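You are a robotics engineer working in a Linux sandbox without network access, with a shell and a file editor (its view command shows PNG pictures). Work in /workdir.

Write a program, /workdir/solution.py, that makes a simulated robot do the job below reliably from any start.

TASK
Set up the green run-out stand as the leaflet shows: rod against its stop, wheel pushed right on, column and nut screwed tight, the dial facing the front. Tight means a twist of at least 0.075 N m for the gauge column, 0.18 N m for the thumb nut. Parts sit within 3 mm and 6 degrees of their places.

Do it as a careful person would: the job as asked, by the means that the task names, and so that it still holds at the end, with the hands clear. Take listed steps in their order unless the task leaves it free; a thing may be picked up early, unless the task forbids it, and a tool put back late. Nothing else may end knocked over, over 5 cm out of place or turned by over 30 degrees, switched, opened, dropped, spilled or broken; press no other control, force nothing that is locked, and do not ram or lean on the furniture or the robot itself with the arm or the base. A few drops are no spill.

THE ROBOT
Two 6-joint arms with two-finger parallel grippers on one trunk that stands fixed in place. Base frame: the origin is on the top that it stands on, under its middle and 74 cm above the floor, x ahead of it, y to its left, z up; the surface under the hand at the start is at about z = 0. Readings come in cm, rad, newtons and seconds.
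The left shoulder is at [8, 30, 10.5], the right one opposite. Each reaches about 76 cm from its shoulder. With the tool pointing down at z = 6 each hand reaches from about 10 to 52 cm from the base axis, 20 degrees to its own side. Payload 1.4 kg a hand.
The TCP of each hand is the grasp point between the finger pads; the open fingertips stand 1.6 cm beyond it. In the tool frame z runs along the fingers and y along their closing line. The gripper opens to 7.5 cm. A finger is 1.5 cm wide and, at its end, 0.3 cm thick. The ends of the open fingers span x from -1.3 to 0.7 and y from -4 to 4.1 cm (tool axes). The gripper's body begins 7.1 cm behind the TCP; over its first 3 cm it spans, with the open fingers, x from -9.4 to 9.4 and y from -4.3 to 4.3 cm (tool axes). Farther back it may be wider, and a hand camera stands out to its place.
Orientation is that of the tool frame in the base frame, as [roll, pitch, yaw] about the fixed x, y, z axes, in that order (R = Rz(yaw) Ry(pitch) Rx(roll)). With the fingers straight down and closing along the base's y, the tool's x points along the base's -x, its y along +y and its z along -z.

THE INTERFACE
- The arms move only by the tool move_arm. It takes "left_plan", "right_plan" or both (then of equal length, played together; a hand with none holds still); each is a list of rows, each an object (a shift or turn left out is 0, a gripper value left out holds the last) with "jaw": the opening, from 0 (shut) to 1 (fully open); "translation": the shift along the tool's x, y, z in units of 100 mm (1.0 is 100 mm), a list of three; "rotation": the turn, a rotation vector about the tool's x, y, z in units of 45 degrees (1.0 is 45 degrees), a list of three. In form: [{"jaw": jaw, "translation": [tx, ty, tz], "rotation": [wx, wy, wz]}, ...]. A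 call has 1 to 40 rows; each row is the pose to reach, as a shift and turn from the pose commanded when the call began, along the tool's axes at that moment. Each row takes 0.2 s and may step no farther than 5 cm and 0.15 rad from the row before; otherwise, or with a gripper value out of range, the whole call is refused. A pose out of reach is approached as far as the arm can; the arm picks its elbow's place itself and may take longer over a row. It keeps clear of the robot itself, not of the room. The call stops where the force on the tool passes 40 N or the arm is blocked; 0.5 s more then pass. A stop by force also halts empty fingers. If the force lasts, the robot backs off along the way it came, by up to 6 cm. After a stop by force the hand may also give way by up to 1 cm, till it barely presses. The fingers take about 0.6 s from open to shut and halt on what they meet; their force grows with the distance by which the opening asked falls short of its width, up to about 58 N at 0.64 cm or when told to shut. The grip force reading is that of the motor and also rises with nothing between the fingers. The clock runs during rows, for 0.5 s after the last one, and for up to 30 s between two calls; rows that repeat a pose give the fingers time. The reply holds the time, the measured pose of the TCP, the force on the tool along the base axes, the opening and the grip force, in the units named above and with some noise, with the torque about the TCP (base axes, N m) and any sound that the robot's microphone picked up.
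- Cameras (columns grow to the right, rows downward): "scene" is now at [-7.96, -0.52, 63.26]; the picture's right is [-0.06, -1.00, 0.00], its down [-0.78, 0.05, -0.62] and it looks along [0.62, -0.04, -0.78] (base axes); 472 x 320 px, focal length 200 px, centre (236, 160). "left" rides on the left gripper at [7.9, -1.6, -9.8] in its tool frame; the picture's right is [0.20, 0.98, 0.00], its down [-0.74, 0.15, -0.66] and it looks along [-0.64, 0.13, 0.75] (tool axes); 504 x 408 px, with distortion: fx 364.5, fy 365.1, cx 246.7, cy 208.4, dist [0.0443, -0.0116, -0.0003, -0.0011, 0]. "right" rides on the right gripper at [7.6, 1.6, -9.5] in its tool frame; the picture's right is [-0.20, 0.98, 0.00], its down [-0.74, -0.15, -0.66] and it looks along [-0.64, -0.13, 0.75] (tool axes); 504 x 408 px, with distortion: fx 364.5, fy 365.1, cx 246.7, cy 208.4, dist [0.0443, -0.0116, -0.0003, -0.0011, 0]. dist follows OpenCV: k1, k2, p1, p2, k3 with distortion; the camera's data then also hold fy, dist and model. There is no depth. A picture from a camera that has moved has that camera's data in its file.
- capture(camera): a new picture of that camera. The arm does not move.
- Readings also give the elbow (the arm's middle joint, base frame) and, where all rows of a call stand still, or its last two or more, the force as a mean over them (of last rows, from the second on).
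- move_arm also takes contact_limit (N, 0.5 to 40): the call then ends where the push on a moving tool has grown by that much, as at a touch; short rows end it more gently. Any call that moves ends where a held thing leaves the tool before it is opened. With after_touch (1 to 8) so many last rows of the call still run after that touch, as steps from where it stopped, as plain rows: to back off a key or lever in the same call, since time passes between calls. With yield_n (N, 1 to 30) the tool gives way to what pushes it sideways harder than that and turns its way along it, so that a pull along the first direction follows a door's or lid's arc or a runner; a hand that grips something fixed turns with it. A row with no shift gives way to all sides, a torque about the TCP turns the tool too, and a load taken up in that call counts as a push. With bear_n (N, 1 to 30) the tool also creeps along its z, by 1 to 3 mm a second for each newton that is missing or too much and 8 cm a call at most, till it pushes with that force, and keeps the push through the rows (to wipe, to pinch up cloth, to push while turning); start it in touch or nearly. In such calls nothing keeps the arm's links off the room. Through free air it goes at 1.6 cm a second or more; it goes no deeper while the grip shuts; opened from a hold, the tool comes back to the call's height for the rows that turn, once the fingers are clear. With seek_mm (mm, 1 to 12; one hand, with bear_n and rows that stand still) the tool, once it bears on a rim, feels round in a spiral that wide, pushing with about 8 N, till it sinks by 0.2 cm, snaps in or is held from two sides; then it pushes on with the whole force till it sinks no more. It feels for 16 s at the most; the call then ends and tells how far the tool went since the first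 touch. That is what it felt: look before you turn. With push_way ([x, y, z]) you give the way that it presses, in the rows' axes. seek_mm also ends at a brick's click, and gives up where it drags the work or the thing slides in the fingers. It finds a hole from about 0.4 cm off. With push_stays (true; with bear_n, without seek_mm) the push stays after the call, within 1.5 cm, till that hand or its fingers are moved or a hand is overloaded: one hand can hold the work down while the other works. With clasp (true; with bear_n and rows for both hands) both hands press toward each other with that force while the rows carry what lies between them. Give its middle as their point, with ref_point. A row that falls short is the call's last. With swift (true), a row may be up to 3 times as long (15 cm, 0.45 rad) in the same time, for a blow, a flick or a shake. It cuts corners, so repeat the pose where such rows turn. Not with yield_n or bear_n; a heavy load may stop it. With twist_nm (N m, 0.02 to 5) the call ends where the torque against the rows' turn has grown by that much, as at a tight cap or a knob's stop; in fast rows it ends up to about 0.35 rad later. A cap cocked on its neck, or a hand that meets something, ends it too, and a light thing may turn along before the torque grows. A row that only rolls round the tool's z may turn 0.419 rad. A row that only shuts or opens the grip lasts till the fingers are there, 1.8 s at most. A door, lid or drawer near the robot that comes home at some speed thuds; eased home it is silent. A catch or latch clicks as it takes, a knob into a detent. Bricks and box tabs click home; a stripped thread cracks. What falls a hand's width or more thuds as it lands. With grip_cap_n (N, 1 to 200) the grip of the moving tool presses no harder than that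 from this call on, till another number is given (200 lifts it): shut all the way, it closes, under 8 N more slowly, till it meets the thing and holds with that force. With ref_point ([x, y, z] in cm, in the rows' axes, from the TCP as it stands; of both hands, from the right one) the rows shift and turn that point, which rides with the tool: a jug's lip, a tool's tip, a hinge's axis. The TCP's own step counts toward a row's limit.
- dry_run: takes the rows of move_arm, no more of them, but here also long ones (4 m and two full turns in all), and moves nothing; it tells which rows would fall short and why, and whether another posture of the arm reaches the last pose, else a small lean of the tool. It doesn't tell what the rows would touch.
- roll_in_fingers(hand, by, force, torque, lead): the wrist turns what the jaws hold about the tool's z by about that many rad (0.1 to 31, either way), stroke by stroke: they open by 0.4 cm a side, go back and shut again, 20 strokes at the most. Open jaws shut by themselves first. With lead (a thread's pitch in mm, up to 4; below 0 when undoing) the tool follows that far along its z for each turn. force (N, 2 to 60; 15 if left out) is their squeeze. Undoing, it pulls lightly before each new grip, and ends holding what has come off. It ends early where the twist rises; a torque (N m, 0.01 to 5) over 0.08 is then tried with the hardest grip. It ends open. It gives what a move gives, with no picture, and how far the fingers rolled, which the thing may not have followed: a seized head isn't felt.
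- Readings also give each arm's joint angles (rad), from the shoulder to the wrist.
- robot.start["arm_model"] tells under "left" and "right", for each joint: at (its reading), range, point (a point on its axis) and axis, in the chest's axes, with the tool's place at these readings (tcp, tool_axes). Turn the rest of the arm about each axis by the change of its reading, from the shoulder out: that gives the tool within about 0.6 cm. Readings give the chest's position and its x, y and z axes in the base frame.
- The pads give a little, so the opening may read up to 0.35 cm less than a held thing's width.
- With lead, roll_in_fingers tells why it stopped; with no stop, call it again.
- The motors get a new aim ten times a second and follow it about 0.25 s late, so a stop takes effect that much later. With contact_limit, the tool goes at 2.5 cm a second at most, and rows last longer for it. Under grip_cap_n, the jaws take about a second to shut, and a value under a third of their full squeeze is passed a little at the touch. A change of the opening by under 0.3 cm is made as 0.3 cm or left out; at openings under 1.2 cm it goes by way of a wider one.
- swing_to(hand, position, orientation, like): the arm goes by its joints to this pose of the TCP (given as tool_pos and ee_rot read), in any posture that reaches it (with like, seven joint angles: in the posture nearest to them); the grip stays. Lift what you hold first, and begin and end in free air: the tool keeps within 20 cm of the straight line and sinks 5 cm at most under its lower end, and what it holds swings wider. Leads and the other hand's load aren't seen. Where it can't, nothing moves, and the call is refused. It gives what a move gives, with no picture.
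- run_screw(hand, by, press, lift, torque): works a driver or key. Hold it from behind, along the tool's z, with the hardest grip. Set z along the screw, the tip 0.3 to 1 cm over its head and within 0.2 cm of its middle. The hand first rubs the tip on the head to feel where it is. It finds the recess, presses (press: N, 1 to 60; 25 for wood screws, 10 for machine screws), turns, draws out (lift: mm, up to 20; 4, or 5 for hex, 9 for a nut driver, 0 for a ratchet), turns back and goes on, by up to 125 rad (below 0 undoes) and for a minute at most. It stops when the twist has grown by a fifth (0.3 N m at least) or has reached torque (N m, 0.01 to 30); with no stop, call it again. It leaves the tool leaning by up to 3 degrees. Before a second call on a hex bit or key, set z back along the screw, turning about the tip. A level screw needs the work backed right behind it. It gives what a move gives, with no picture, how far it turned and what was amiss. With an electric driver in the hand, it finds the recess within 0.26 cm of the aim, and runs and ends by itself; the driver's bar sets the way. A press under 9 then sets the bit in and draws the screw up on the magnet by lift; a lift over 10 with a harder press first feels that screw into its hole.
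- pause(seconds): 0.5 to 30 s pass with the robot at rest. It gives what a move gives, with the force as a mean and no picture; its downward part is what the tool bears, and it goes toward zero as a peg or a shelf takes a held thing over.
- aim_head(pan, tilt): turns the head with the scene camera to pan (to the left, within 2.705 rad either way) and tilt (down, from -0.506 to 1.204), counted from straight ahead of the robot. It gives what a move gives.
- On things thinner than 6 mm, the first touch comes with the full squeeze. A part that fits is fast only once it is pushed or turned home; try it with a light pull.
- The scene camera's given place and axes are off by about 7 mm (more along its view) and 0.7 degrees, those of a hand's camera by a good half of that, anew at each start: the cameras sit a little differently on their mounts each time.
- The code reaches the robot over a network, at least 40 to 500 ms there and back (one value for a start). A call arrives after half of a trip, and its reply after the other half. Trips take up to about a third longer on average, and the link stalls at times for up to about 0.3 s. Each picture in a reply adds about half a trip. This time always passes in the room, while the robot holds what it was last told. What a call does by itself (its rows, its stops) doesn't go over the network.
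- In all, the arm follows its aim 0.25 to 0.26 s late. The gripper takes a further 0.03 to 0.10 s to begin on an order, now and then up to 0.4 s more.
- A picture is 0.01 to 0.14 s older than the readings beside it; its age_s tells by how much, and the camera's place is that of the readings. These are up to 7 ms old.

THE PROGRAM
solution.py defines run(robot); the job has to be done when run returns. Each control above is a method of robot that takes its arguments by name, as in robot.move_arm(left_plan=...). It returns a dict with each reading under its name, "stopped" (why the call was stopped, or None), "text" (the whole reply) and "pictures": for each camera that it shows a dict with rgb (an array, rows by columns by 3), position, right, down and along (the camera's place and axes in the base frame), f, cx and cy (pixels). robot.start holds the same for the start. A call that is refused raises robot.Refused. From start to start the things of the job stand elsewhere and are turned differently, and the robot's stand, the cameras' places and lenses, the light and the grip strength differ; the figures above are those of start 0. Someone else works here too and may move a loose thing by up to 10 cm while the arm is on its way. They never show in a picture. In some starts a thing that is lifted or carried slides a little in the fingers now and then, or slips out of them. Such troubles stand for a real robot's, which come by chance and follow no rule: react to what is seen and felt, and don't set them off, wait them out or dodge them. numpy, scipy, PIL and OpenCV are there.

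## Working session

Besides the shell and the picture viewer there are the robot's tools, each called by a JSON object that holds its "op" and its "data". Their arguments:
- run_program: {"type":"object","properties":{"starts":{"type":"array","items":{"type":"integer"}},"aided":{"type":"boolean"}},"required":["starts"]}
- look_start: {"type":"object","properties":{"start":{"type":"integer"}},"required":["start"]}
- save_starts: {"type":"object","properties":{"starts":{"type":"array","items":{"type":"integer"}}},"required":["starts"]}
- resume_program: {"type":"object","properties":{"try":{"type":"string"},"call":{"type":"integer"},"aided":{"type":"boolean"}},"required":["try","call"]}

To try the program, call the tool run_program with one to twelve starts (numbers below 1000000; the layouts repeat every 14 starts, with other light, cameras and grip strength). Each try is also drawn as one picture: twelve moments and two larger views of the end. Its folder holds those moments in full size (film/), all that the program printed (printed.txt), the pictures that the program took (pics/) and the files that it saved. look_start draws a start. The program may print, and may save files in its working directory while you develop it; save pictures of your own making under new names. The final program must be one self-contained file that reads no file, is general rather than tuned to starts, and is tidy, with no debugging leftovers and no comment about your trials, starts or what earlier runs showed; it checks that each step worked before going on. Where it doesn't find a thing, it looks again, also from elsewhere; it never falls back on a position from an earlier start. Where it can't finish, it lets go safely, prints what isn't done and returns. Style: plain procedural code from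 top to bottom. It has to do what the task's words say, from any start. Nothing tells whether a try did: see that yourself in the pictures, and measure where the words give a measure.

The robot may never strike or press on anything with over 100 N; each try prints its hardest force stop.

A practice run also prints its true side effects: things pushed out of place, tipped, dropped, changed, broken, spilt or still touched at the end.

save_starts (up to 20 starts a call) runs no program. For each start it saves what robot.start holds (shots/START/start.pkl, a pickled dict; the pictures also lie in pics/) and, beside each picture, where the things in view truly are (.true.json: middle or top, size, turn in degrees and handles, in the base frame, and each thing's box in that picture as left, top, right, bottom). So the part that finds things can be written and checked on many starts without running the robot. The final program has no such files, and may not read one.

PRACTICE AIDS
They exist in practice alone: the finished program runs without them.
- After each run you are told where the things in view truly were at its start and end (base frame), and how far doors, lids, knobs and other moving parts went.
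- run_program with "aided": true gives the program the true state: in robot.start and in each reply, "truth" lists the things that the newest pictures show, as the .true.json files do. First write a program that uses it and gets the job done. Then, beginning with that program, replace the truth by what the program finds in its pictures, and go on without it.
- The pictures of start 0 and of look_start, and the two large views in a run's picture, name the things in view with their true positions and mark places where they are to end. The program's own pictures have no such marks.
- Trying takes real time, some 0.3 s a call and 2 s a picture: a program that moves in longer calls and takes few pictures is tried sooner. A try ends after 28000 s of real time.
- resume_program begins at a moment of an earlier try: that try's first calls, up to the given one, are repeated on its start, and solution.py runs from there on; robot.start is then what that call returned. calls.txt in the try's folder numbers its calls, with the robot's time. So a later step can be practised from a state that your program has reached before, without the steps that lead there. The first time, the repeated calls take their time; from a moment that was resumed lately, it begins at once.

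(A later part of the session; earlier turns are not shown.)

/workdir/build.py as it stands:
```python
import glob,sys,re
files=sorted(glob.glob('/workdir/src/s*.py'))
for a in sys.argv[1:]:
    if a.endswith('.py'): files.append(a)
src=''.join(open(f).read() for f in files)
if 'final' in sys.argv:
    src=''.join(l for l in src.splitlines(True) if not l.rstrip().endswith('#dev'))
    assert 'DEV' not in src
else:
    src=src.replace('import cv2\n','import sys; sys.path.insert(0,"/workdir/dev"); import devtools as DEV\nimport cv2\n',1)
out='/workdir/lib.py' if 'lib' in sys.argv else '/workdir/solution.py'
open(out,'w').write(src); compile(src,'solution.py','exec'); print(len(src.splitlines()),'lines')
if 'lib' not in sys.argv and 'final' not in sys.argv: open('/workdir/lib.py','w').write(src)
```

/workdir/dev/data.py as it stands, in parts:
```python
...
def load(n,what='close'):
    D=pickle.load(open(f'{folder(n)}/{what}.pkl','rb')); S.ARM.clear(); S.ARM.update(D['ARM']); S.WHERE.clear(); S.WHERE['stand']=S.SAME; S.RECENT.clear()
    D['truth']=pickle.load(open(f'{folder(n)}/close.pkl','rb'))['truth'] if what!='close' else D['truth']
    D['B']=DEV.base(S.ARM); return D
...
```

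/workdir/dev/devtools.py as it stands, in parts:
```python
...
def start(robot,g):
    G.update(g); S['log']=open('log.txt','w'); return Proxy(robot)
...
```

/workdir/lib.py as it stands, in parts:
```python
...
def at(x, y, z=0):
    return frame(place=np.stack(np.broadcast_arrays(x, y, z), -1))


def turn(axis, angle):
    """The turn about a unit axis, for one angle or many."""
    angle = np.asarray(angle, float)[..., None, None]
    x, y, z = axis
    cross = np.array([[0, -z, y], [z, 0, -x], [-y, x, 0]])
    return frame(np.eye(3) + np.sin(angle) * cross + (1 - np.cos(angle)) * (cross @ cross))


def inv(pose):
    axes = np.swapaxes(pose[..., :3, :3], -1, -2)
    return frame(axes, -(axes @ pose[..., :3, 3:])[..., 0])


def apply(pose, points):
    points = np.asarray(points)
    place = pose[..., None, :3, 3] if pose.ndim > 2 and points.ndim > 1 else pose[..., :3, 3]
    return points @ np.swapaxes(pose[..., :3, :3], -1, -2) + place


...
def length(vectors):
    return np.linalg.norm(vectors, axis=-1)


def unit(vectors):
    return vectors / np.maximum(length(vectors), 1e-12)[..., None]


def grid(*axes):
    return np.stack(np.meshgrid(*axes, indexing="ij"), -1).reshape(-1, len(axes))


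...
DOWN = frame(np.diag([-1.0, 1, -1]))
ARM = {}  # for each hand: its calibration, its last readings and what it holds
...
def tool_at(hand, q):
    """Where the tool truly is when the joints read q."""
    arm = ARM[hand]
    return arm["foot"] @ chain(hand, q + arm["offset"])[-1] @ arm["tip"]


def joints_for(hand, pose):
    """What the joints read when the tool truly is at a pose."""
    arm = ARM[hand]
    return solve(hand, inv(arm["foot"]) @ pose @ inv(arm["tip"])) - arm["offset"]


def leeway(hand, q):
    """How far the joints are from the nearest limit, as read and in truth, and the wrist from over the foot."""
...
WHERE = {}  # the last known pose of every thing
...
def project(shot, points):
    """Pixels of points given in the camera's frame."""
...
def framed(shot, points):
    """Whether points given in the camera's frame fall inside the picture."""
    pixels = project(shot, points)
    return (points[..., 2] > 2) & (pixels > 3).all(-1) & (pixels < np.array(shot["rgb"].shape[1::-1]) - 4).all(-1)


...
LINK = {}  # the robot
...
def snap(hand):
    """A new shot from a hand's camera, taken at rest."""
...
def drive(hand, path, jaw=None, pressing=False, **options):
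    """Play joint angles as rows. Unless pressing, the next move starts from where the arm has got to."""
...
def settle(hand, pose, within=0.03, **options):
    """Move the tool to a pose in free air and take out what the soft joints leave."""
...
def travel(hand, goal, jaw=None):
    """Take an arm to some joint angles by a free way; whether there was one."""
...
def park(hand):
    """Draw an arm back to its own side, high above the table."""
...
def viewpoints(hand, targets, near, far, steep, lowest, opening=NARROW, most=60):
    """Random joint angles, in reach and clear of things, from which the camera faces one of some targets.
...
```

```bash
cd /workdir; cat src/s6*.py src/s7*.py src/s9*.py
```

```text
# ---------------------------------------------------------------- calibration

# How far an arm's foot, joint zeros and tool may be from what the readings say.
ARM_SPREAD = np.array([2.5, 2.5, 1, 0.02, 0.02, 0.05, 0.05, 0.02, 0.02, 0.06, 0.06, 0.06, 0.5, 0.5, 0.5, 0.005, 0.005, 0.005])
VIEW_SPREAD = np.array([0.05, 0.05, 0.05, 0.0015, 0.0015, 0.0015])


def begin(robot):
    LINK["robot"] = robot
    WHERE.clear()
    for hand in SIDE:
        mount = inv(read_pose(robot.start, hand)) @ read_camera(robot.start["pictures"][hand])
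        ARM[hand] = {"given mount": mount, "mount": mount, "first foot": at(-30, 0) @ foot(hand), "views": [], "holds": None}
        set_errors(hand, np.zeros(len(ARM_SPREAD)))
    take_in(robot.start)
    for arm in ARM.values():
        arm["aim"] = arm["q"]


def set_errors(hand, errors):
    ARM[hand].update(errors=errors, foot=ARM[hand]["first foot"] @ twist(errors[:6]), offset=errors[6:12], tip=twist(errors[12:]))


def finger_outline(opening):
    """The edges of the fingers that the camera sees against the table."""
    outer = [(0.592, 0.279, 1.603), (0.61, 0.763, -1.207), (0.644, 2.191, -4.7)]
    inner = [(-0.442, 0.013, 1.6), (-1.754, 0.013, 0.163), (-4.943, 0.224, -3.399)]
    pairs = [*zip(outer, outer[1:]), ((0.582, 0.245, 1.6), (0.52, 0.035, 1.6))]
    if opening > 3.5:
        pairs += zip(inner, inner[1:])
    return join(*[line(*apply(flip @ at(0, opening / 2), [0.92 * a + 0.08 * b, 0.08 * a + 0.92 * b]), 0.25)
                  for a, b in np.array(pairs) for flip in (SAME, MIRROR)])


def find_mount(hand, shots):
    """Find from its own fingers how the camera sits on the hand."""
    seen = inv(ARM[hand]["given mount"])
    forms = [finger_outline(shot["arms"][hand][1]) for shot in shots]
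    shifts = np.r_[[0 * Z], grid(np.arange(-1.2, 1.21, 0.06), np.arange(-1.2, 1.21, 0.06), np.arange(-1.5, 1.6, 0.3))]
    score = sum(agreement(shot, form, at(*shifts.T) @ seen, blur=1.5)[0] for shot, form in zip(shots, forms))
    terms = [(shot, form, lambda x: twist(x) @ seen, None) for shot, form in zip(shots, forms)]
    x, _, good, counts = fit(terms, [0.3, 0.3, 0.5] + [0.006] * 3, (5, 4, 3, 2, 2), np.r_[shifts[score.argmax()], 0, 0, 0])
    DEV.say("mount", hand, x, good, counts)  #dev
    if good.sum() > max(0.7 * counts.sum(), 60):
        ARM[hand].update(mount=inv(twist(x) @ seen), mounted=True)


def spot_stand(shots):
    """A rough pose of the stand from the green that the shots show on the table, and its score."""
    xs, ys = np.arange(-35, 40, 0.5), np.arange(-65, 65, 0.5)
    points = grid(xs, ys, [PLATE])
    votes = np.zeros((len(xs), len(ys)), np.float32)
    for shot in shots:
        pixels = project(shot, apply(inv(shot["camera"]), points)).reshape(len(xs), len(ys), 2)
        seen = in_sight(shot, points, screens(shot, tuple(WHERE))).reshape(votes.shape)
        votes += (2 * sample(coloured(shot, "green"), pixels) - 1) * seen
    cells, best = grid(np.arange(-22, 22.1, 0.5), np.arange(-22, 22.1, 0.5), [0]), (0, None)
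    for yaw in np.radians(np.arange(-30, 31, 3)):
        x, y, _ = apply(turn(Z, -yaw), cells).T
        pattern = np.select([(abs(x) < 3.5) & (abs(y) < 10), (abs(x - 4) < 8.6) & (abs(y) < 16),
                             (abs(x - 4) < 13) & (abs(y) < 20)], [-1, 1, -0.3]).reshape(89, 89)
        score = cv2.filter2D(np.clip(votes, -1, 1), -1, pattern.astype(np.float32), borderType=cv2.BORDER_CONSTANT)
        i, j = np.unravel_index(score.argmax(), score.shape)
        if score[i, j] > best[0]:
            best = score[i, j], at(xs[i], ys[j]) @ turn(Z, yaw)
    return best


def sight_stand(shot, rough):
    """Fix a shot's camera on the stand's edges and keep it for the calibration; whether that worked."""
    bodies = screens(shot, ("stand",))
    starts = [inv(shot["camera"])]
    if rough:
        found = spot_stand([shot])[1]
        starts += [] if found is None else [starts[0] @ found]
        green = dict(shot, images={}, colours={}, rgb=np.repeat(150 * coloured(shot, "green")[..., None], 3, 2))
        starts = [start @ twist(fit([(green, STAND_OUTLINE, lambda x: start @ twist(x), bodies)],
                                    [3] * 3 + [0.1] * 3, (20, 14, 10, 6, 4))[0]) for start in starts]
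    for start in starts:
        x, information, good, counts = fit([(shot, STAND, lambda x: inv(twist(x)) @ start, bodies)],
                                           [1.5] * 3 + [0.05] * 3, (8, 5, 3, 2, 2))
        DEV.say("stand", shot["hand"], rough, good, counts, untwist(inv(shot["camera"]) @ inv(start) @ twist(x)))  #dev
        if good[0] > max(120, 0.72 * counts[0]):
            shot.update(camera=inv(start) @ twist(x), sighted=True)
            noise = np.linalg.inv(information + np.eye(6)) + np.diag(VIEW_SPREAD ** 2)
            ARM[shot["hand"]]["views"].append((shot["arms"][shot["hand"]][0], shot["camera"], np.linalg.inv(np.linalg.cholesky(noise))))
            return True
    return False


def calibrate(hand):
    """Fit an arm's errors to the places from which its camera has seen the stand."""
    arm = ARM[hand]
    q, cameras, scales = (np.array(each) for each in zip(*arm["views"]))

    def misses(errors):
        set_errors(hand, errors)
        return (scales @ untwist(inv(cameras) @ tool_at(hand, q) @ arm["mount"])[..., None])[..., 0]

    errors = arm["errors"]
    for attempt in range(6):
        miss = misses(errors)
        weight = np.repeat(1 / (1 + (length(miss) / 6) ** 2 * (attempt > 2)), 6)
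        rows = np.array([(misses(errors + step) - miss).ravel() / 1e-5 for step in 1e-5 * np.eye(len(errors))])
        errors = errors - np.linalg.solve(rows * weight @ rows.T + np.diag(ARM_SPREAD ** -2),
                                          rows @ (weight * miss.ravel()) + errors / ARM_SPREAD ** 2)
    set_errors(hand, errors)
    DEV.say("calibrated", hand, len(q), length(miss).round(1))  #dev


def renew(shots):
    """Give shots that did not show the stand their camera's place by the newest calibration."""
    for shot in shots:
        if not shot.get("sighted"):
            shot["camera"] = tool_at(shot["hand"], shot["arms"][shot["hand"]][0]) @ ARM[shot["hand"]]["mount"]


def find_stand():
    """Raise the arms, look round for the stand and make its frame the room's."""
    WHERE["unknown"] = SAME
    for hand, arm in ARM.items():
        up = np.array([arm["q"][0], 0.0, 1.3, 1.5, np.pi / 2, 0])
        drive(hand, list(joint_path(hand, [arm["q"], arm["q"] - (0, 0.25, 0, 0, 0, 0), up], 4.0)))
        park(hand)
    shots = []
    for attempt in range(3):
        for hand, side in SIDE.items():
            own = []
            for y, opening in ((24, OPEN), (10, 4.5), (-2, NARROW)):
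                choices = viewpoints(hand, (2 - 6 * attempt, side * y, 2), 32, 45, 0.68, 17, OPEN)
                for q in sorted(choices, key=lambda q: length(q - ARM[hand]["q"]))[:3]:
                    if travel(hand, q, jaw=opening):
                        own.append(snap(hand))
                        break
            park(hand)
            if not ARM[hand].get("mounted"):
                find_mount(hand, own)
            shots += own
        renew(shots)
        score, pose = spot_stand(shots)
        DEV.say("spot", score, untwist(pose))  #dev
        if score > 900 and all(arm.get("mounted") for arm in ARM.values()):
            break
    else:
        raise Trouble("the green stand is nowhere to be seen")
    for hand, arm in ARM.items():
        arm["first foot"] = inv(pose) @ arm["first foot"]
        set_errors(hand, arm["errors"])
    WHERE["stand"] = SAME
    renew(shots)
    return shots


def learn_arm(hand, shots):
    """Show the stand to an arm's camera from very different postures."""
    arm, tried = ARM[hand], []
    for attempt in range(24):
        if len(arm["views"]) >= 11:
            break
        choices = viewpoints(hand, [(3, -5, 2), (3, 0, 2), (3, 5, 2)], 22, 50, 0.62, 15.5)
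        if not len(choices):
            break
        known = np.array([view[0] for view in arm["views"]] + tried + [arm["q"]])
        novelty = length((choices[:, None] - known) * (2, 2, 2, 2, 1.5, 0.6)).min(1)
        tried.append(choices[(novelty - 0.12 * length(choices - arm["q"])).argmax()])
        if travel(hand, tried[-1], jaw=NARROW):
            shots.append(snap(hand))
            if (len(arm["views"]) > 2 and sight_stand(shots[-1], False)) or sight_stand(shots[-1], True):
                calibrate(hand)
                renew(shots)
    for shot in shots:
        if shot["hand"] == hand and not shot.get("sighted"):
            sight_stand(shot, False)
    if len(arm["views"]) < 6:
        raise Trouble(f"the {hand} camera cannot make out the stand")
    calibrate(hand)
    renew(shots)


def table_points():
    return grid(np.arange(-31, 33, 3.0), np.arange(-48, 49, 3.0), [1.0])


def covers(shot, points, bodies):
    """Whether a shot shows points of the table from near enough and steeply enough."""
    ways = shot["camera"][:3, 3] - points
    return (length(ways) < 55) & (unit(ways)[:, 2] > 0.45) & in_sight(shot, points, bodies)


def sweep(hand, shots, points, most):
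    """Take shots till an arm can add little to the points of the table that two of them show."""
    for _ in range(most):
        wanting = 2 - np.minimum(sum(covers(shot, points, screens(shot, ("unknown",))) * 1 for shot in shots), 2)
        mine = length(points - ARM[hand]["foot"][:3, 3]) < length(points - ARM[OTHER[hand]]["foot"][:3, 3]) + 10
        wanting = wanting * mine
        if wanting.sum() < 10:
            return
        choices = viewpoints(hand, points[wanting > 0], 28, 48, 0.6, 15.5)
        views = [pretend(hand, q, shots[0]) for q in choices]
        gains = np.array([wanting @ covers(view, points, screens(view, ("unknown",))) for view in views])
        if gains.max(initial=0) < 10:
            return
        if travel(hand, choices[gains.argmax()]):
            shots.append(snap(hand))
            DEV.say("sweep", hand, gains.max(), wanting.sum())  #dev
            if sight_stand(shots[-1], False):
                calibrate(hand)
                renew(shots)




# ---------------------------------------------------------------- finding things

def uncovered(shot, without, border):
    """A small image that is 1 where a shot looks at the table past the robot and all known things but some."""
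    height, width = shot["rgb"].shape[:2]
    v, u = grid(np.arange(3, height, 6), np.arange(3, width, 6)).T
    ways = np.c_[(u - shot["cx"]) / shot["f"], (v - shot["cy"]) / shot["fy"], 1 + 0 * u] @ shot["camera"][:3, :3].T
    eye = shot["camera"][:3, 3]
    free = ~hidden(screens(shot, without), eye, eye + ways * (eye[2] / np.maximum(-ways[:, 2:], 0.2)))
    return cv2.erode(free.reshape(-1, len(range(3, width, 6))).astype(np.float32), np.ones((2 * border + 1,) * 2))


def candidates(name, shots, near, reach):
    """The likeliest places, within reach of a place, of a thing's middle: where all views show its colour."""
    thing = KIND[name]
    xs, ys = (np.arange(max(centre - reach, -limit), min(centre + reach, limit), 0.6) for centre, limit in zip(near, (42, 60)))
    heights = np.unique([round(apply(rest, thing["middle"])[2] + base) for rest in thing["rests"] for base in (0, 2)])
    points = grid(heights, xs, ys)[:, [1, 2, 0]].reshape(-1, len(ys), 3).astype(np.float32)
    flat = ("unknown", name) + (() if thing["colour"] in ("clutter", "pale", "green") else ("stand", "cradle", "board", "arm"))
    votes, voters = np.zeros((2,) + points.shape[:2], np.float32)
    for shot in shots:
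        local = apply(inv(shot["camera"]).astype(np.float32), points)
        pixels = project(shot, local)
        weight = sample(uncovered(shot, flat, 2 if thing["colour"] == "clutter" else 1), (pixels - 3) / 6) * framed(shot, local) * np.minimum(35 / length(local), 1) ** 3
        votes += weight * sample(coloured(shot, thing["colour"]), pixels)
        voters += weight
    size = 4 if thing["colour"] == "pale" else 1
    surround = cv2.GaussianBlur(votes / (voters + 0.01), (0, 0), 8 * size) / (cv2.GaussianBlur(1.0 * (voters > 0), (0, 0), 8 * size) + 0.01)
    heat = votes / (voters + 0.4) * (gaps(furniture((name, "unknown")), points, 0) > (1 if thing["colour"] == "clutter" else -0.3))
    heat = (cv2.GaussianBlur(heat, (0, 0), size) * (1 - 1.8 * surround)).reshape(len(heights), -1)
    points = points.reshape(len(heights), -1, 3)[heat.argmax(0), np.arange(heat.shape[1])]
    heat = heat.max(0)
    DEV.S["heat"] = heat.reshape(len(xs), -1), voters[:len(xs)]  #dev
    while heat.max() > 0.08:
        best = points[heat.argmax()]
        DEV.say("  candidate", name, best, heat.max())  #dev
        yield best
        heat = heat * (length((points - best)[:, :2]) > 6 * thing["step"])


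def best_views(name, shots, points, most):
    """The few shots that show some points best and from different sides, each with the solids in its way."""
    offers = []
    for shot in shots:
        way = shot["camera"][:3, 3] - points.mean(0)
        if framed(shot, apply(inv(shot["camera"]), points)).mean() > 0.3 and length(way) < 70:
            bodies = screens(shot, (name, "unknown"))
            offers.append([in_sight(shot, points, bodies).mean() ** 2 / (length(way) + 10), unit(way), shot, bodies])
    views = []
    while offers and len(views) < most:
        offers.sort(key=lambda offer: offer[0])
        worth, way, shot, bodies = offers.pop()
        if worth < 0.001:
            break
        views.append((shot, bodies))
        for offer in offers:
            offer[0] *= min(0.5 + length(offer[1] - way), 1)
    return views


def match(name, views, poses, blur):
    """How well a thing's edges match some views, at each of many poses close to the first."""
    form = KIND[name]["form"]
    scores, counts = zip(*[agreement(shot, form, inv(shot["camera"]) @ poses, bodies, blur) for shot, bodies in views])
    return np.dot(counts, scores) / (sum(counts) + 0.15 * len(form["points"]))


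def likeness(name, views, pose):
    """How well a thing at a pose explains some views, by its edges and by its colours."""
    thing, scores, counts, matches = KIND[name], [], [], []
    for shot, bodies in views:
        local = inv(shot["camera"]) @ pose
        score, count = agreement(shot, thing["form"], at(*grid([0, -0.07, 0.07], [0, -0.07, 0.07]).T) @ local, bodies)
        scores.append(score.max())
        counts.append(count)
        for colour, points, way in thing["skin"]:
            seen = in_sight(shot, apply(pose, points), bodies) & ((inv(local)[:3, 3] - points) @ way >= 0)
            matches += list(sample(coloured(shot, colour), project(shot, apply(local, points))[None])[0, seen])
    edge = np.dot(scores, counts) / (sum(counts) + 0.15 * len(thing["form"]["points"]))
    return edge * min(1, 0.2 + (np.mean(matches) if matches else 0.8))


def refine(name, views, pose, spread=0.4):
    """Fit a resting thing's pose to some views: first by trying many small moves, then on the nearest edges."""
    thing = KIND[name]
    points = apply(pose, thing["hull"])
    centre = at(*points.mean(0))
    along = np.linalg.svd(points[:, :2] - centre[:2, 3], full_matrices=False)[2][0]
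    radius = length(points[:, :2] - centre[:2, 3]).max()
    for size, blur in ((spread, 2), (0.2, 1), (0.08, 1)):
        steps = RANDOM.normal(0, size, (500, 6)) * (1, 1, 0.3, thing["wobble"], thing["wobble"], min(1 / radius, 0.3))
        steps[:250] *= 0.2
        steps[:250, :2] += np.outer(RANDOM.uniform(-1, 1, 250), along) * size * radius
        steps[0] = 0
        poses = centre @ twist(steps) @ inv(centre) @ pose
        pose = poses[match(name, views, poses, blur).argmax()]

    def moved(x):
        return centre @ twist(x) @ inv(centre) @ pose

    terms = [(shot, thing["form"], lambda x, seen=inv(shot["camera"]): seen @ moved(x), bodies) for shot, bodies in views]
    return moved(fit(terms, [0.3, 0.3, 0.2, thing["wobble"], thing["wobble"], 0.1], (5, 3, 2) if thing["wobble"] > 0.1 else (3, 2))[0])


def guesses(name, views, place):
    """The poses of a thing with its middle near a place whose edges match best, lying in any of its ways."""
    thing, found = KIND[name], []
    step = thing["step"]
    beside = gaps(furniture((name, "unknown")), place[None] * (1, 1, 0) + Z, 0)[0] < 2
    raised = name == "dial" or (beside and name not in FIXTURES)
    cells = step * np.array([0, -1, 1, -2, 2, -3, 3, -4, 4])
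    shifts = at(*grid(cells, cells, [2.2, 1.1, 0] if raised else [0]).T)
    for rest in thing["rests"]:
        rest = at(*-apply(rest, thing["middle"])[:2]) @ rest
        yaws = around(int(2 * np.pi * np.percentile(length(apply(rest, thing["hull"])[:, :2]), 70) / (1.6 * step)))
        if length(apply(rest, thing["hull"]).std(0)[:2] @ [[1], [-1]]) < 0.03 and abs(rest[2, 2]) > 0.99:
            yaws = yaws[:1]
        for yaw in yaws[np.cos(yaws) > (0.9 if name == "leaflet" else -2)]:
            poses = shifts @ at(*place[:2]) @ turn(Z, yaw) @ rest
            scores = match(name, views, poses, round(5 * step))
            found.append((scores.max(), poses[scores.argmax()]))
    return [pose for _, pose in sorted(found, key=lambda each: -each[0])[:4]]


def identify(name, shots, poses, spread=0.4):
    """The best fit of a thing from some rough poses, and its likeness."""
    thing = KIND[name]
    views = best_views(name, shots, apply(poses[0], thing["hull"][::len(thing["hull"]) // 40 + 1]), 5)
    if not views:
        return 0, poses[0]
    poses = [refine(name, views, pose, spread) for pose in poses]
    pose = max(poses, key=lambda pose: likeness(name, views, pose))
    for _ in range(2 if len(thing["twins"]) else 0):
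        twins = sorted(pose @ np.array(thing["twins"]), key=lambda twin: -likeness(name, views, twin))[:2]
        pose = max([pose] + [refine(name, views, twin) for twin in twins], key=lambda pose: likeness(name, views, pose))
    return likeness(name, views, pose), pose


def detect(name, shots, near=(0, 0), reach=100, most=8):
    """The best match of a thing in some shots, and its likeness."""
    holder, seat = HOMES.get(name, (None, None))
    best = identify(name, shots, [WHERE[holder] @ seat]) if holder in WHERE else (0, None)
    for _, place in zip(range(most), candidates(name, shots, near, reach)):
        if best[0] > KIND[name]["sure"]:
            break
        views = best_views(name, shots, place + 1.5 * BALL_SIDES * (1, 1, 0.3) + 0.5 * Z, 4)
        if views:
            found = identify(name, shots, guesses(name, views, place))
            DEV.say("   match", found[0], untwist(found[1]))  #dev
            best = max(best, found, key=lambda each: each[0])
    return best
def run(robot):
    robot = DEV.start(robot, globals())  #dev
    begin(robot)
    shots = find_stand()
    for hand in SIDE:
        learn_arm(hand, shots)
        sweep(hand, shots, table_points(), 10)
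        park(hand)
    DEV.keep("survey", shots=shots)  #dev
```

```bash
cd /workdir; cat dev/devtools.py dev/data.py dev/det.py; ls dev tmp | head -80; ls runs; cat dev/main_x1.py
```

```text
import sys, os, pickle, time, numpy as np, cv2
np.set_printoptions(precision=3,suppress=True,linewidth=200)
G={}; S=dict(calls=0,t=0,pics=0,truth={},log=None)
SHORT={'dowelled vee block':'vee','end stop':'stop','test rod':'rod','turning wheel':'wheel','height sleeve':'sleeve','gauge arm':'arm','dial gauge':'dial','gauge column':'column','thumb nut':'nut','cradle board':'cradle','gauge board':'board','leaflet':'leaflet'}
def base(ARM):
    l,r=(ARM[h]['foot'][:3,3] for h in ('left','right')); y=l-r; y[2]=0; y/=np.linalg.norm(y); x=np.cross(y,[0,0,1]); B=np.eye(4); B[:3,0]=x; B[:3,1]=y; B[:2,3]=((l+r)/2-6*x)[:2]; return B
def true_box(t,B):
    a=np.radians(t['yaw']); M=np.eye(4); M[:2,:2]=[[np.cos(a),-np.sin(a)],[np.sin(a),np.cos(a)]]; M[:3,3]=t['centre']; return B@M
def say(*a):
    print(f"[{S['calls']} {S['t']:.0f}s cpu{time.process_time():.0f}]",*[round(float(x),3) if isinstance(x,(float,np.floating)) else x for x in a],file=S['log'] or sys.stdout,flush=True)
class Proxy:
    def __init__(s,r): s._r=r; s.start=r.start; s.Refused=r.Refused; note(r.start)
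    def __getattr__(s,k):
        f=getattr(s._r,k)
        def call(**kw):
            r=f(**kw); S['calls']+=1; note(r); return r
        return call
def note(r):
    S['t']=r.get('time',S['t']); S['reply']={k:v for k,v in r.items() if k!='pictures'}
    vees=[]
    for t in r.get('truth') or []:
        k=SHORT.get(t['name'],t['name'])
        if k=='vee': vees.append(t)
        else: S['truth'][k]=t
    d=lambda t,k: np.linalg.norm(np.subtract(t['centre'],S['truth'][k]['centre'])) if k in S['truth'] else 8
    if len(vees)==2: S['truth']['vee'],S['truth']['vee2']=vees
    elif vees: S['truth'][min(('vee','vee2'),key=lambda k:d(vees[0],k))]=vees[0]
    if r.get('truth'): S['now']=r['truth']
def start(robot,g):
    G.update(g); S['log']=open('log.txt','w'); return Proxy(robot)
def shot(s):
    S['pics']+=1; s['n']=S['calls']; s['truth']=S.get('now')
    os.makedirs('shots',exist_ok=True)
    pickle.dump(({k:v for k,v in s.items() if k!='images'},dict(G['WHERE']),slim()),open(f"shots/{S['calls']:04d}.pkl",'wb'))
def slim(): return {h:{k:v for k,v in a.items() if k!='views'} for h,a in G['ARM'].items()}
def moved(h,path,r):
    A=G['ARM'][h]; t=G['tool'](h); m=G['untwist'](G['inv'](t)@G['tool_at'](h,path[-1])); extra=[l for l in r['text'].split('\n') if not l.startswith(('time','left_','right_','chest','head','left joints','right joints'))]
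    say(' mv',h[0],len(path),t[:3,3].round(2),'lag',(t[:3,:3]@m[:3]).round(2),(t[:3,:3]@m[3:]),'F',A['force'],'T',A['torque'],'w',A['opening'],r[h+'_gripper_force'],r['stopped'] or '',*extra)
def keep(tag,**kw):
    for s in kw.get('shots',[]): s['images']={}
    pickle.dump(dict(kw,ARM=G['ARM'],WHERE=G['WHERE'],calls=S['calls'],truth=S['truth']),open(tag+'.pkl','wb')); say('kept',tag)

def load(path):
    D=pickle.load(open('/workdir/runs/'+path+'.pkl','rb')); G['ARM'].update(D['ARM']); G['WHERE'].clear(); G['WHERE'].update(D['WHERE']); S['calls']=D['calls']; S['truth']=dict(D['truth'],**S['truth']); return D
import sys,glob,pickle,numpy as np,cv2
sys.path.insert(0,'/workdir'); sys.path.insert(0,'/workdir/dev'); import lib as S, devtools as DEV
def folder(n): return [d for d in glob.glob(f'/workdir/runs/0[01][019]_start{n}') if glob.glob(d+'/close.pkl')][0]
def load(n,what='close'):
    D=pickle.load(open(f'{folder(n)}/{what}.pkl','rb')); S.ARM.clear(); S.ARM.update(D['ARM']); S.WHERE.clear(); S.WHERE['stand']=S.SAME; S.RECENT.clear()
    D['truth']=pickle.load(open(f'{folder(n)}/close.pkl','rb'))['truth'] if what!='close' else D['truth']
    D['B']=DEV.base(S.ARM); return D
def crop(s,p,half,sc,forms=()):
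    u,v=S.project(s,S.apply(S.inv(s['camera']),p)); u,v=round(u),round(v)
    im=cv2.resize(cv2.getRectSubPix(s['rgb'],(2*half,2*half),(u-.5,v-.5))[:,:,::-1],None,fx=sc,fy=sc,interpolation=cv2.INTER_CUBIC).copy()
    for f,M,*b in forms:
        for q in S.outline(s,f,S.inv(s['camera'])@M,*b)[1]: cv2.circle(im,tuple(int(x) for x in ((q-(u-half,v-half)+.5)*sc-.5)*8),5,(0,0,255),-1,cv2.LINE_AA,3)
    return im[::-1,::-1].copy()
def sheet(ims,cols,fn='/workdir/tmp/a.png'):
    ims=list(ims)
    while len(ims)%cols: ims.append(ims[0]*0)
    cv2.imwrite(fn,np.vstack([np.hstack(ims[i:i+cols]) for i in range(0,len(ims),cols)]))
from data import *; import time
NAMES=['leaflet','cradle','board','vee','second vee','stop','wheel','rod','sleeve','nut','dial','arm','column']
def centre(name,M):
    h=S.KIND[name]['hull']; 
    if name=='leaflet': return S.apply(M,(9.65,0,13.3))
    return S.apply(M,(h.min(0)+h.max(0))/2)
if __name__=='__main__':
  if '-v' not in sys.argv: DEV.say=lambda *a:None
  only=[a for a in sys.argv[1:] if a in NAMES]; LOG=[]; ident=S.identify
  def spy(*a,**k): r=ident(*a,**k); LOG.append(r); return r
  S.identify=spy
  for n in [int(a) for a in sys.argv[1:] if a.isdigit()]:
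    D=load(n,'survey'); out=[]; t=time.process_time()
    if only: S.WHERE.update(pickle.load(open(f'/workdir/tmp/det{n}.pkl','rb')))
    for name in only or NAMES:
        S.WHERE.pop(name,0); LOG.clear(); sc,M=S.detect(name,D['shots']); 
        if M is None: out.append(f'{name}:NONE'); continue
        T=[DEV.true_box(D['truth'][k],D['B'])[:3,3] for k in (('vee','vee2') if 'vee' in name else (name,)) if k in D['truth']]
        err=lambda M:min([S.length(centre(name,M)-t_) for t_ in T],default=-1); e=err(M); bad=max([l for l,P in LOG if err(P)>5],default=0)
        out.append(f"{name[:3]} {sc*100:.0f}"+(f"({bad*100:.0f})" if bad else '')+(f"!!{e:.0f}" if e>4 else ''))
        if e<5: S.WHERE[name]=M
    print(n,' '.join(out),f'{time.process_time()-t:.0f}s',flush=True); pickle.dump(dict(S.WHERE),open(f'/workdir/tmp/det{n}.pkl','wb'))
dev:
__pycache__
ba.py
data.py
det.py
devtools.py
err3.py
err4.py
err5.py
errmodel.py
errmodel2.py
fingba.py
harness.py
kin.py
main_close.py
main_x1.py
parts0.py
standba.py
trackall.py
truestand.py
vis.py

tmp:
a.png
b.png
ba_arm.png
ba_board.png
ba_column.png
ba_cradle.png
ba_dial.png
ba_nut.png
ba_rod.png
ba_sleeve.png
ba_stop.png
ba_vee.png
ba_wheel.png
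cal.pkl
cl.py
crop.py
det0.pkl
det1.pkl
det10.pkl
det11.pkl
det12.pkl
det13.pkl
det2.pkl
det3.pkl
det4.pkl
det5.pkl
det6.pkl
det7.pkl
det8.pkl
det9.pkl
fing.pkl
fing.py
fing2.py
m0.png
m1.png
m2.png
m3.png
mm.py
mont.py
o1
o2
ov.py
sh.py
sm.py
stand.pkl
t.py
002_start1
003_start0
004_start0
004_start6
005_start12
005_start7
006_start0
006_start1
006_start11
006_start6
006_start8
007_start0
008_start0
008_start12
008_start4
009_start0
009_start1
009_start2
009_start3
010_start4
010_start5
010_start6
010_start7
010_start8
011_start10
011_start11
011_start12
011_start13
011_start9
012_start0
013_start0

def run(robot):
    robot = DEV.start(robot, globals()); LINK['robot'] = robot
    DEV.load('009_start0/survey')
    import pickle
    WHERE.pop('leaflet'); WHERE.update(pickle.load(open('/workdir/tmp/det0.pkl', 'rb')))
    h = 'left'
    R = turn(Z, -0.9) @ DOWN
    first = True
    for x, y in ((-2, 1.8), (-3.5, 1.8), (-5, 1.8), (-6.5, 1.8), (-8, 1.8), (-9.3, 1.8), (-10.3, 1.8), (-8, 3.2), (-8, 4.4), (-8, 5.4), (-4, 3.2), (-4, 4.4), (-0.5, 3), (-0.5, 4.4), (0, 0), (-4.4, 0), (-8, 0), (1.6, 2.5)):
        p = np.array([11.6, 0, 0]) - apply(R, (x, y, 0))
        P = at(p[0], p[1], 13.6) @ R
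        if first: travel(h, joints_for(h, P), jaw=3); first = False
        else: glide(h, P)
        settle(h, P, 0.1)
        r = glide(h, at(p[0], p[1], 4.3) @ R, contact_limit=4)
        DEV.say('PROBE', x, y, apply(inv(tool(h)), (11.6, 0, 11.29)), ARM[h]['force'], r['stopped'])
        glide(h, P)
```

View /workdir/start0/pics/000_scene.png

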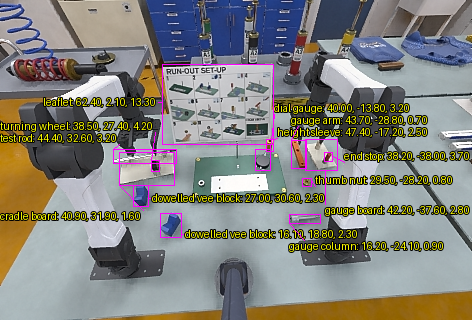

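```bash
cd /workdir; cat tmp/sh.py; ls tmp/o1 tmp/o2 pics | head -30; ls runs/009_start0 runs/009_start0/film runs/009_start0/pics | head -90; cat shots/0/pics/*scene*true.json | head -c 3500
```

```text
import sys,pickle,cv2,numpy as np,glob,os
# sh.py run scale cols [-o] [-c x0,y0,x1,y1] n...   (-o: overlay known things)
sys.path.insert(0,'/workdir'); import lib as S
a=sys.argv[1:]; run=a.pop(0); sc=float(a.pop(0)); cols=int(a.pop(0)); ov='-o' in a; a=[x for x in a if x!='-o']; cr=None
if '-c' in a: i=a.index('-c'); cr=a[i+1]; del a[i:i+2]
d=glob.glob(f'/workdir/runs/{run}*')[0]; ns=sorted(int(os.path.basename(f)[:4]) for f in glob.glob(d+'/shots/*.pkl')); L=[]
for x in a:
    if '-' in x: lo,hi=map(int,x.split('-')); L+=[n for n in ns if lo<=n<=hi]
    else: L.append(int(x))
ims=[]
for n in L:
    s,W,A=pickle.load(open(f'{d}/shots/{n:04d}.pkl','rb')); s['images']={}; S.ARM.update(A); S.WHERE.clear(); S.WHERE.update(W)
    im=cv2.resize(s['rgb'][:,:,::-1],None,fx=sc,fy=sc,interpolation=cv2.INTER_CUBIC if sc>=1 else cv2.INTER_AREA)
    if ov:
        for k,M in W.items():
            for p in S.outline(s,S.KIND[k]['form'],S.inv(s['camera'])@M,S.screens(s,(k,)))[1]: cv2.circle(im,tuple(int(x) for x in ((p+.5)*sc-.5)*8),4,(0,0,255),-1,cv2.LINE_AA,3)
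    im=im[::-1,::-1].copy()
    if cr and cr[0].isdigit(): x0,y0,x1,y1=(int(int(v)*sc) for v in cr.split(',')); im=im[y0:y1,x0:x1].copy()
    elif cr:
        k,half=cr.split(','); half=int(int(half)*sc); u,v=S.project(s,S.apply(S.inv(s['camera'])@W[k],S.KIND[k]['middle'])); im=cv2.getRectSubPix(im,(2*half,2*half),(round((503-u)*sc)+.5,round((407-v)*sc)+.5))
    cv2.putText(im,f"{n}{s['hand'][0]}",(3,14),0,0.5,(0,0,255),1); ims.append(im)
while len(ims)%cols: ims.append(ims[0]*0)
cv2.imwrite('/workdir/tmp/a.png',np.vstack([np.hstack(ims[i:i+cols]) for i in range(0,len(ims),cols)])); print(L)
tmp/o1
tmp/o2

pics:
runs/009_start0:
calls.txt
close.pkl
film
film.png
log.txt
pics
printed.txt
shots
solution.py
survey.pkl

runs/009_start0/film:
00_0s.png
01_16s.png
02_38s.png
03_65s.png
04_87s.png
05_111s.png
06_148s.png
07_184s.png
08_228s.png
09_272s.png
10_323s.png
11_369s.png

runs/009_start0/pics:
000_left.json
000_left.png
000_right.json
000_right.png
000_scene.json
000_scene.png
007_left.json
007_left.png
010_left.json
010_left.png
012_left.json
012_left.png
017_right.json
017_right.png
018_right.json
018_right.png
020_right.json
020_right.png
021_right.json
021_right.png
024_right.json
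024_right.png
025_right.json
025_right.png
029_left.json
029_left.png
030_left.json
030_left.png
034_left.json
034_left.png
037_left.json
037_left.png
039_left.json
039_left.png
042_left.json
042_left.png
043_left.json
043_left.png
045_left.json
045_left.png
046_left.json
046_left.png
049_left.json
049_left.png
050_left.json
050_left.png
053_left.json
053_left.png
054_left.json
054_left.png
056_left.json
056_left.png
059_left.json
059_left.png
061_left.json
061_left.png
064_left.json
064_left.png
065_left.json
065_left.png
067_left.json
067_left.png
068_left.json
{"time_s": 0.0, "things": [{"name": "dowelled vee block", "centre": [16.1, 18.8, 2.3], "size": [2.6, 5.6, 4.6], "yaw": 64.0, "tilt": 0, "foot_top_z": [0.0, 4.6], "box": [160, 213, 181, 237]}, {"name": "dowelled vee block", "centre": [27.0, 30.6, 2.3], "size": [2.6, 5.6, 4.6], "yaw": 95.0, "tilt": 0, "foot_top_z": [0.0, 4.6], "box": [133, 185, 148, 206]}, {"name": "end stop", "centre": [38.2, -38.0, 3.7], "size": [1.6, 1.6, 5.1], "yaw": -84.0, "tilt": 0, "foot_top_z": [1.1, 6.2], "box": [324, 152, 332, 161]}, {"name": "test rod", "centre": [44.4, 32.6, 3.2], "size": [24.0, 1.2, 1.3], "yaw": -79.0, "tilt": 0, "foot_top_z": [2.6, 3.8], "box": [113, 149, 176, 163]}, {"name": "turning wheel", "centre": [38.5, 27.4, 4.2], "size": [1.8, 4.0, 4.0], "yaw": -79.0, "tilt": 0, "foot_top_z": [2.2, 6.2], "box": [151, 160, 159, 171]}, {"name": "height sleeve", "centre": [47.4, -17.2, 2.5], "size": [2.6, 2.6, 5.0], "yaw": -88.0, "tilt": 0, "foot_top_z": [0.0, 5.0], "box": [266, 139, 273, 151]}, {"name": "gauge arm", "centre": [43.7, -28.8, 0.7], "size": [2.2, 14.1, 1.4], "yaw": -90.0, "tilt": 0, "foot_top_z": [0.0, 1.4], "box": [291, 140, 306, 168]}, {"name": "dial gauge", "centre": [40.0, -13.8, 3.2], "size": [5.2, 2.0, 10.9],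 "yaw": -112.0, "tilt": 90, "foot_top_z": [2.2, 4.2], "box": [255, 149, 270, 170]}, {"name": "gauge column", "centre": [16.2, -24.1, 0.9], "size": [2.6, 2.6, 10.2], "yaw": -147.0, "tilt": 96, "foot_top_z": [-1.2, 3.0], "box": [289, 214, 320, 223]}, {"name": "thumb nut", "centre": [29.5, -28.2, 0.8], "size": [2.8, 2.8, 1.6], "yaw": 48.0, "tilt": 0, "foot_top_z": [0.0, 1.6], "box": [302, 178, 311, 186]}, {"name": "cradle board", "centre": [40.9, 31.9, 1.6], "size": [20.0, 12.0, 3.3], "yaw": -79.0, "tilt": 0, "foot_top_z": [0.0, 3.3], "box": [119, 152, 174, 185]}, {"name": "gauge board", "centre": [42.2, -37.6, 2.8], "size": [8.0, 13.0, 5.6], "yaw": -84.0, "tilt": 0, "foot_top_z": [0.0, 5.6], "box": [305, 139, 337, 170]}, {"name": "leaflet", "centre": [62.4, 2.1, 13.3], "size": [42.0, 19.3, 26.5], "yaw": -90.0, "tilt": 0, "foot_top_z": [0.0, 26.5], "box": [162, 64, 273, 144]}]}
```

```bash
cd /workdir; export OMP_NUM_THREADS=1 OPENBLAS_NUM_THREADS=1; cat > tmp/leaf.py <<'E'
import sys; sys.path.insert(0,'/workdir/dev')
from data import *
best=[]
for n in range(14):
    for what in ('survey','close'):
        try: D=load(n,what)
        except Exception as e: continue
        W=pickle.load(open(f'/workdir/tmp/det{n}.pkl','rb'))
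        if 'leaflet' not in W: continue
        M=W['leaflet']@S.turn(S.Y,0.524)
        P=S.apply(M,S.grid([0],np.linspace(-20,20,5),np.linspace(1,29,4)))
        for s in D['shots']:
            l=S.apply(S.inv(s['camera']),P); f=S.framed(s,l).mean()
            nrm=abs(S.unit(s['camera'][:3,3]-P.mean(0))@M[:3,0])
            best.append((f*f*nrm/S.length(l).mean(),n,what,s['n'],s['rgb'],S.project(s,S.apply(S.inv(s['camera'])@M,np.stack(np.broadcast_arrays(0,*np.meshgrid(np.linspace(21,-21,1100),np.linspace(30.3,0,790))),-1)))))
        best=sorted(best,key=lambda b:-b[0])[:2]
for i,b in enumerate(best): print(b[:4]); cv2.imwrite(f'/workdir/tmp/leaf{i}.png',cv2.remap(b[4][:,:,::-1],b[5][...,0].astype('f'),b[5][...,1].astype('f'),cv2.INTER_CUBIC))
E
python tmp/leaf.py; ls tmp; ls runs
```

```text
(np.float64(0.01667479981365596), 2, 'survey', 36)
(np.float64(0.015619290799104965), 7, 'survey', 47)
a.png
b.png
ba_arm.png
ba_board.png
ba_column.png
ba_cradle.png
ba_dial.png
ba_nut.png
ba_rod.png
ba_sleeve.png
ba_stop.png
ba_vee.png
ba_wheel.png
cal.pkl
cl.py
crop.py
det0.pkl
det1.pkl
det10.pkl
det11.pkl
det12.pkl
det13.pkl
det2.pkl
det3.pkl
det4.pkl
det5.pkl
det6.pkl
det7.pkl
det8.pkl
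det9.pkl
fing.pkl
fing.py
fing2.py
leaf.py
leaf0.png
leaf1.png
m0.png
m1.png
m2.png
m3.png
mm.py
mont.py
o1
o2
ov.py
sh.py
sm.py
stand.pkl
t.py
002_start1
003_start0
004_start0
004_start6
005_start12
005_start7
006_start0
006_start1
006_start11
006_start6
006_start8
007_start0
008_start0
008_start12
008_start4
009_start0
009_start1
009_start2
009_start3
010_start4
010_start5
010_start6
010_start7
010_start8
011_start10
011_start11
011_start12
011_start13
011_start9
012_start0
013_start0
```

View /workdir/tmp/leaf0.png

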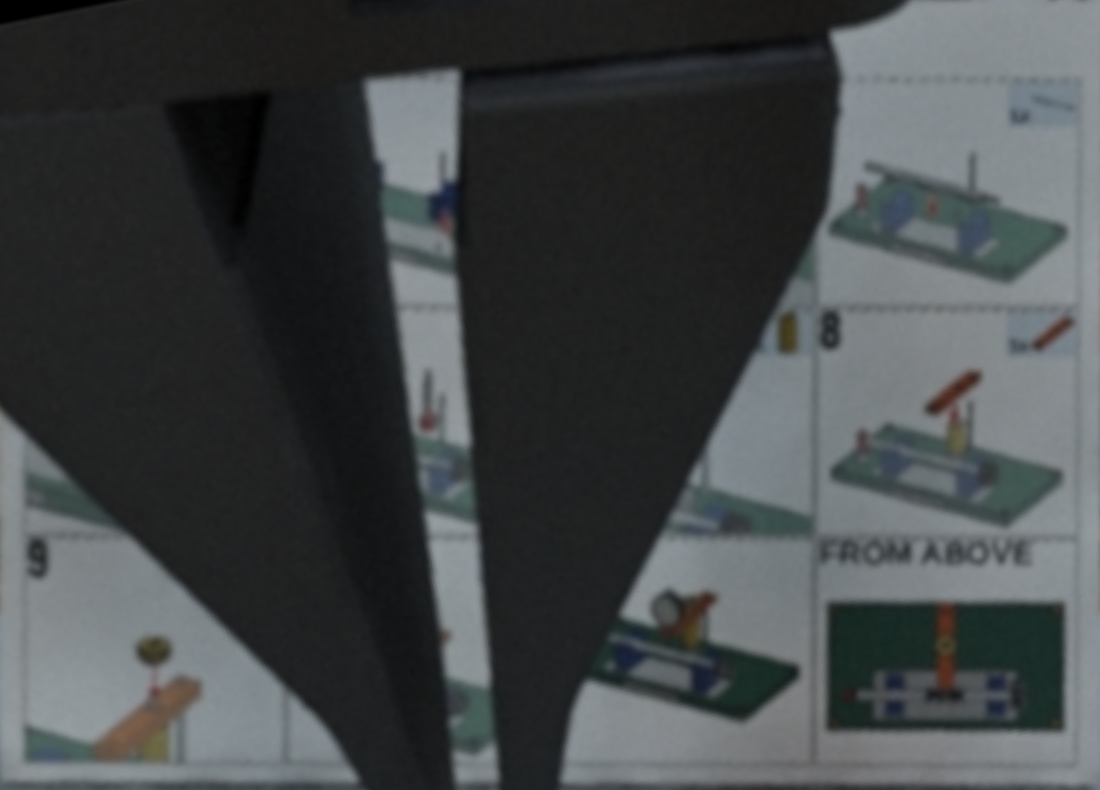

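View /workdir/runs/009_start0/film.png

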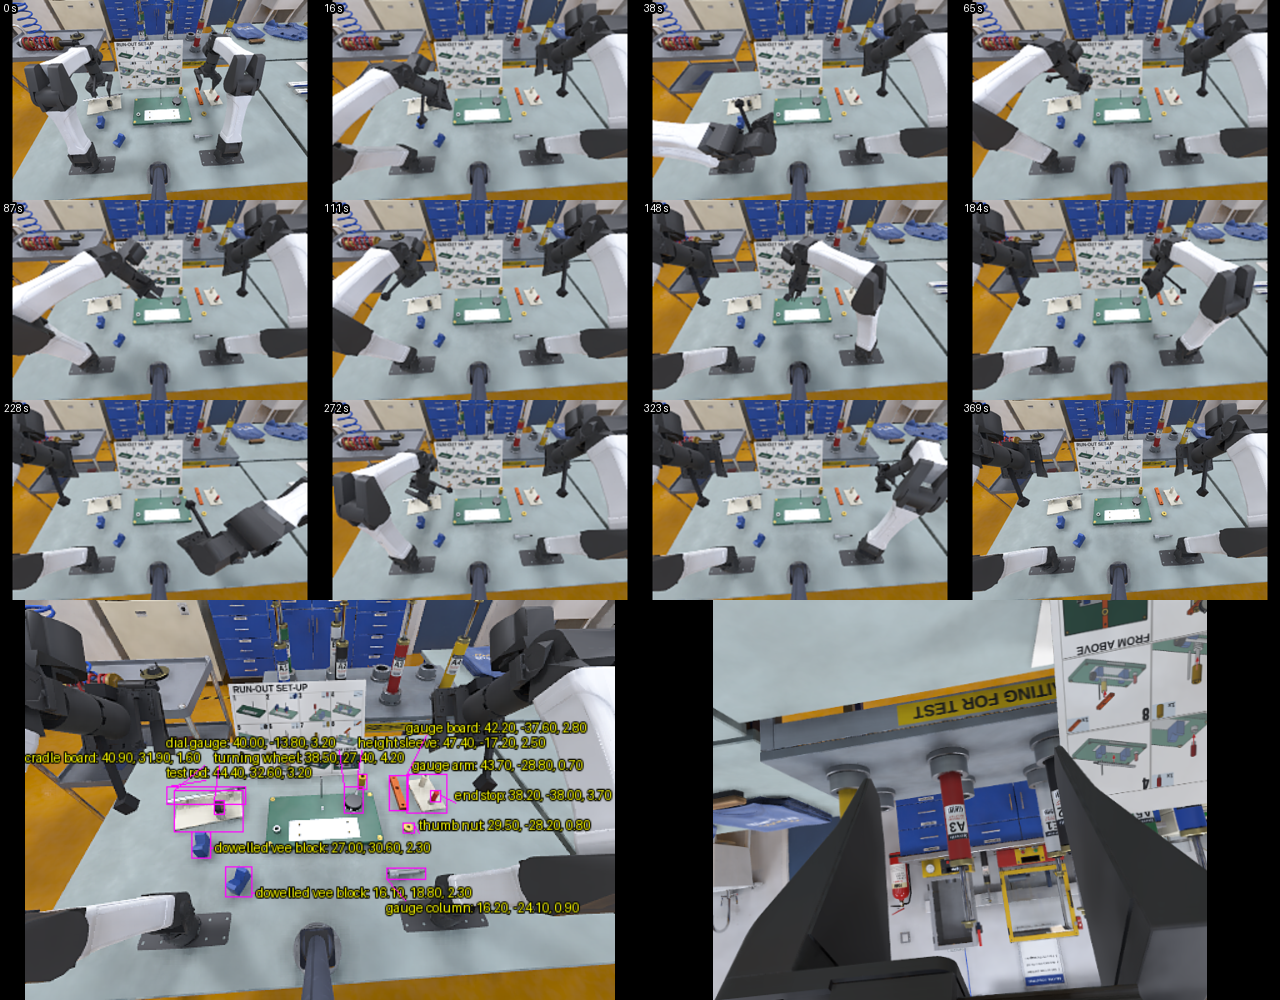

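```bash
cd /workdir; export OMP_NUM_THREADS=1 OPENBLAS_NUM_THREADS=1; cat > dev/main_x2.py <<'E'

def run(robot):
    robot = DEV.start(robot, globals()); LINK['robot'] = robot
    DEV.load('009_start0/survey')
    import pickle
    WHERE.pop('leaflet'); WHERE.update(pickle.load(open('/workdir/tmp/det0.pkl', 'rb')))
    h = 'left'
    for k, (yaw, jaw) in enumerate(((0.0, 5), (-0.8, 5), (-1.57, 5), (-1.57, 1), (-2.3, 5))):
        P = at(-8, 2, 9) @ turn(Z, yaw) @ DOWN
        q = joints_for(h, P); DEV.say('leeway', leeway(h, q))
        travel(h, q, jaw=jaw); settle(h, P, 0.1)
        if k == 0:
            c = viewpoints('right', (-6, 2, 13), 20, 27, -0.3, 8, most=200)
            cams = (tool_at('right', c) @ ARM['right']['mount'])[:, :3, 3] - (-6, 2, 13)
            best = c[(-unit(cams)[:, 1]).argmax()]
            DEV.say('cam', cams[(-unit(cams)[:, 1]).argmax()])
            travel('right', best, jaw=7.5)
        s = snap('right')
    park('right')
    P = at(0, 7, 8) @ turn(Z, -0.5) @ DOWN
    travel(h, joints_for(h, P)); settle(h, P, 0.1)
    q0 = ARM[h]['aim'].copy(); log = []
    sg = np.array([1, 1, -1, 1, 1, 1]) * np.array([1, 1, 1, 2, 2, 3])
    for a in list(range(0, 12)) + list(range(12, -12, -1)) + list(range(-12, 13)):
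        r = drive(h, [q0 + 0.001 * a * sg] * 2, pressing=True)
        log.append((0.001 * a * sg, ARM[h]['q'] - q0, np.array(r['left_joint angles']), ARM[h]['force']))
    pickle.dump(log, open('fr.pkl', 'wb'))
E
python build.py dev/main_x2.py
```

```text
1211 lines
```

{"op": "resume_program", "data": {"try": "009_start0", "call": 123}}

```text
start 0: the program crashed; ended at 280 s after 24 calls; force stops 0; side effects: none; picture: runs/014_start0/film.png
truly, at the start (base frame, cm): dowelled vee block middle [16.1, 18.8, 2.3], turned 64.0 degrees; dowelled vee block middle [27.0, 30.6, 2.3], turned 95.0 degrees; end stop middle [38.2, -38.0, 3.7], turned -84.0 degrees; test rod middle [44.4, 32.6, 3.2], turned -79.0 degrees; turning wheel middle [38.5, 27.4, 4.2], turned -79.0 degrees; height sleeve middle [47.4, -17.2, 2.5], turned -88.0 degrees; gauge arm middle [43.7, -28.8, 0.7], turned -90.0 degrees; dial gauge middle [40.0, -13.8, 3.2], turned -112.0 degrees; gauge column middle [16.2, -24.1, 0.9], turned -147.0 degrees; thumb nut middle [29.5, -28.2, 0.8], turned 48.0 degrees; cradle board middle [40.9, 31.9, 1.6], turned -79.0 degrees; gauge board middle [42.2, -37.6, 2.8], turned -84.0 degrees; leaflet middle [62.4, 2.1, 13.3], turned -90.0 degrees
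truly, at the end (base frame, cm): dowelled vee block middle [16.1, 18.8, 2.3], turned 64.0 degrees; dowelled vee block middle [27.0, 30.6, 2.3], turned 95.0 degrees; test rod middle [44.4, 32.6, 3.2], turned -79.0 degrees; turning wheel middle [38.5, 27.4, 4.2], turned -79.0 degrees; gauge column middle [16.2, -24.1, 0.9], turned -147.0 degrees; gauge board middle [42.2, -37.6, 2.8], turned -84.0 degrees; cradle board middle [40.9, 31.9, 1.6], turned -79.0 degrees; leaflet middle [62.4, 2.1, 13.3], turned -90.0 degrees
Traceback (most recent call last):
  File "solution.py", line 1195, in run
    travel(h, q, jaw=jaw); settle(h, P, 0.1)
    ~~~~~~^^^^^^^^^^^^^^^
  File "solution.py", line 774, in travel
    raise Trouble(f"the {hand} arm was stopped on its way: {reply['stopped']}")
<run_path>.Trouble: the left arm was stopped on its way: stopped in row 9 (left hand): the arm was blocked; the commanded pose is now the measured one
```

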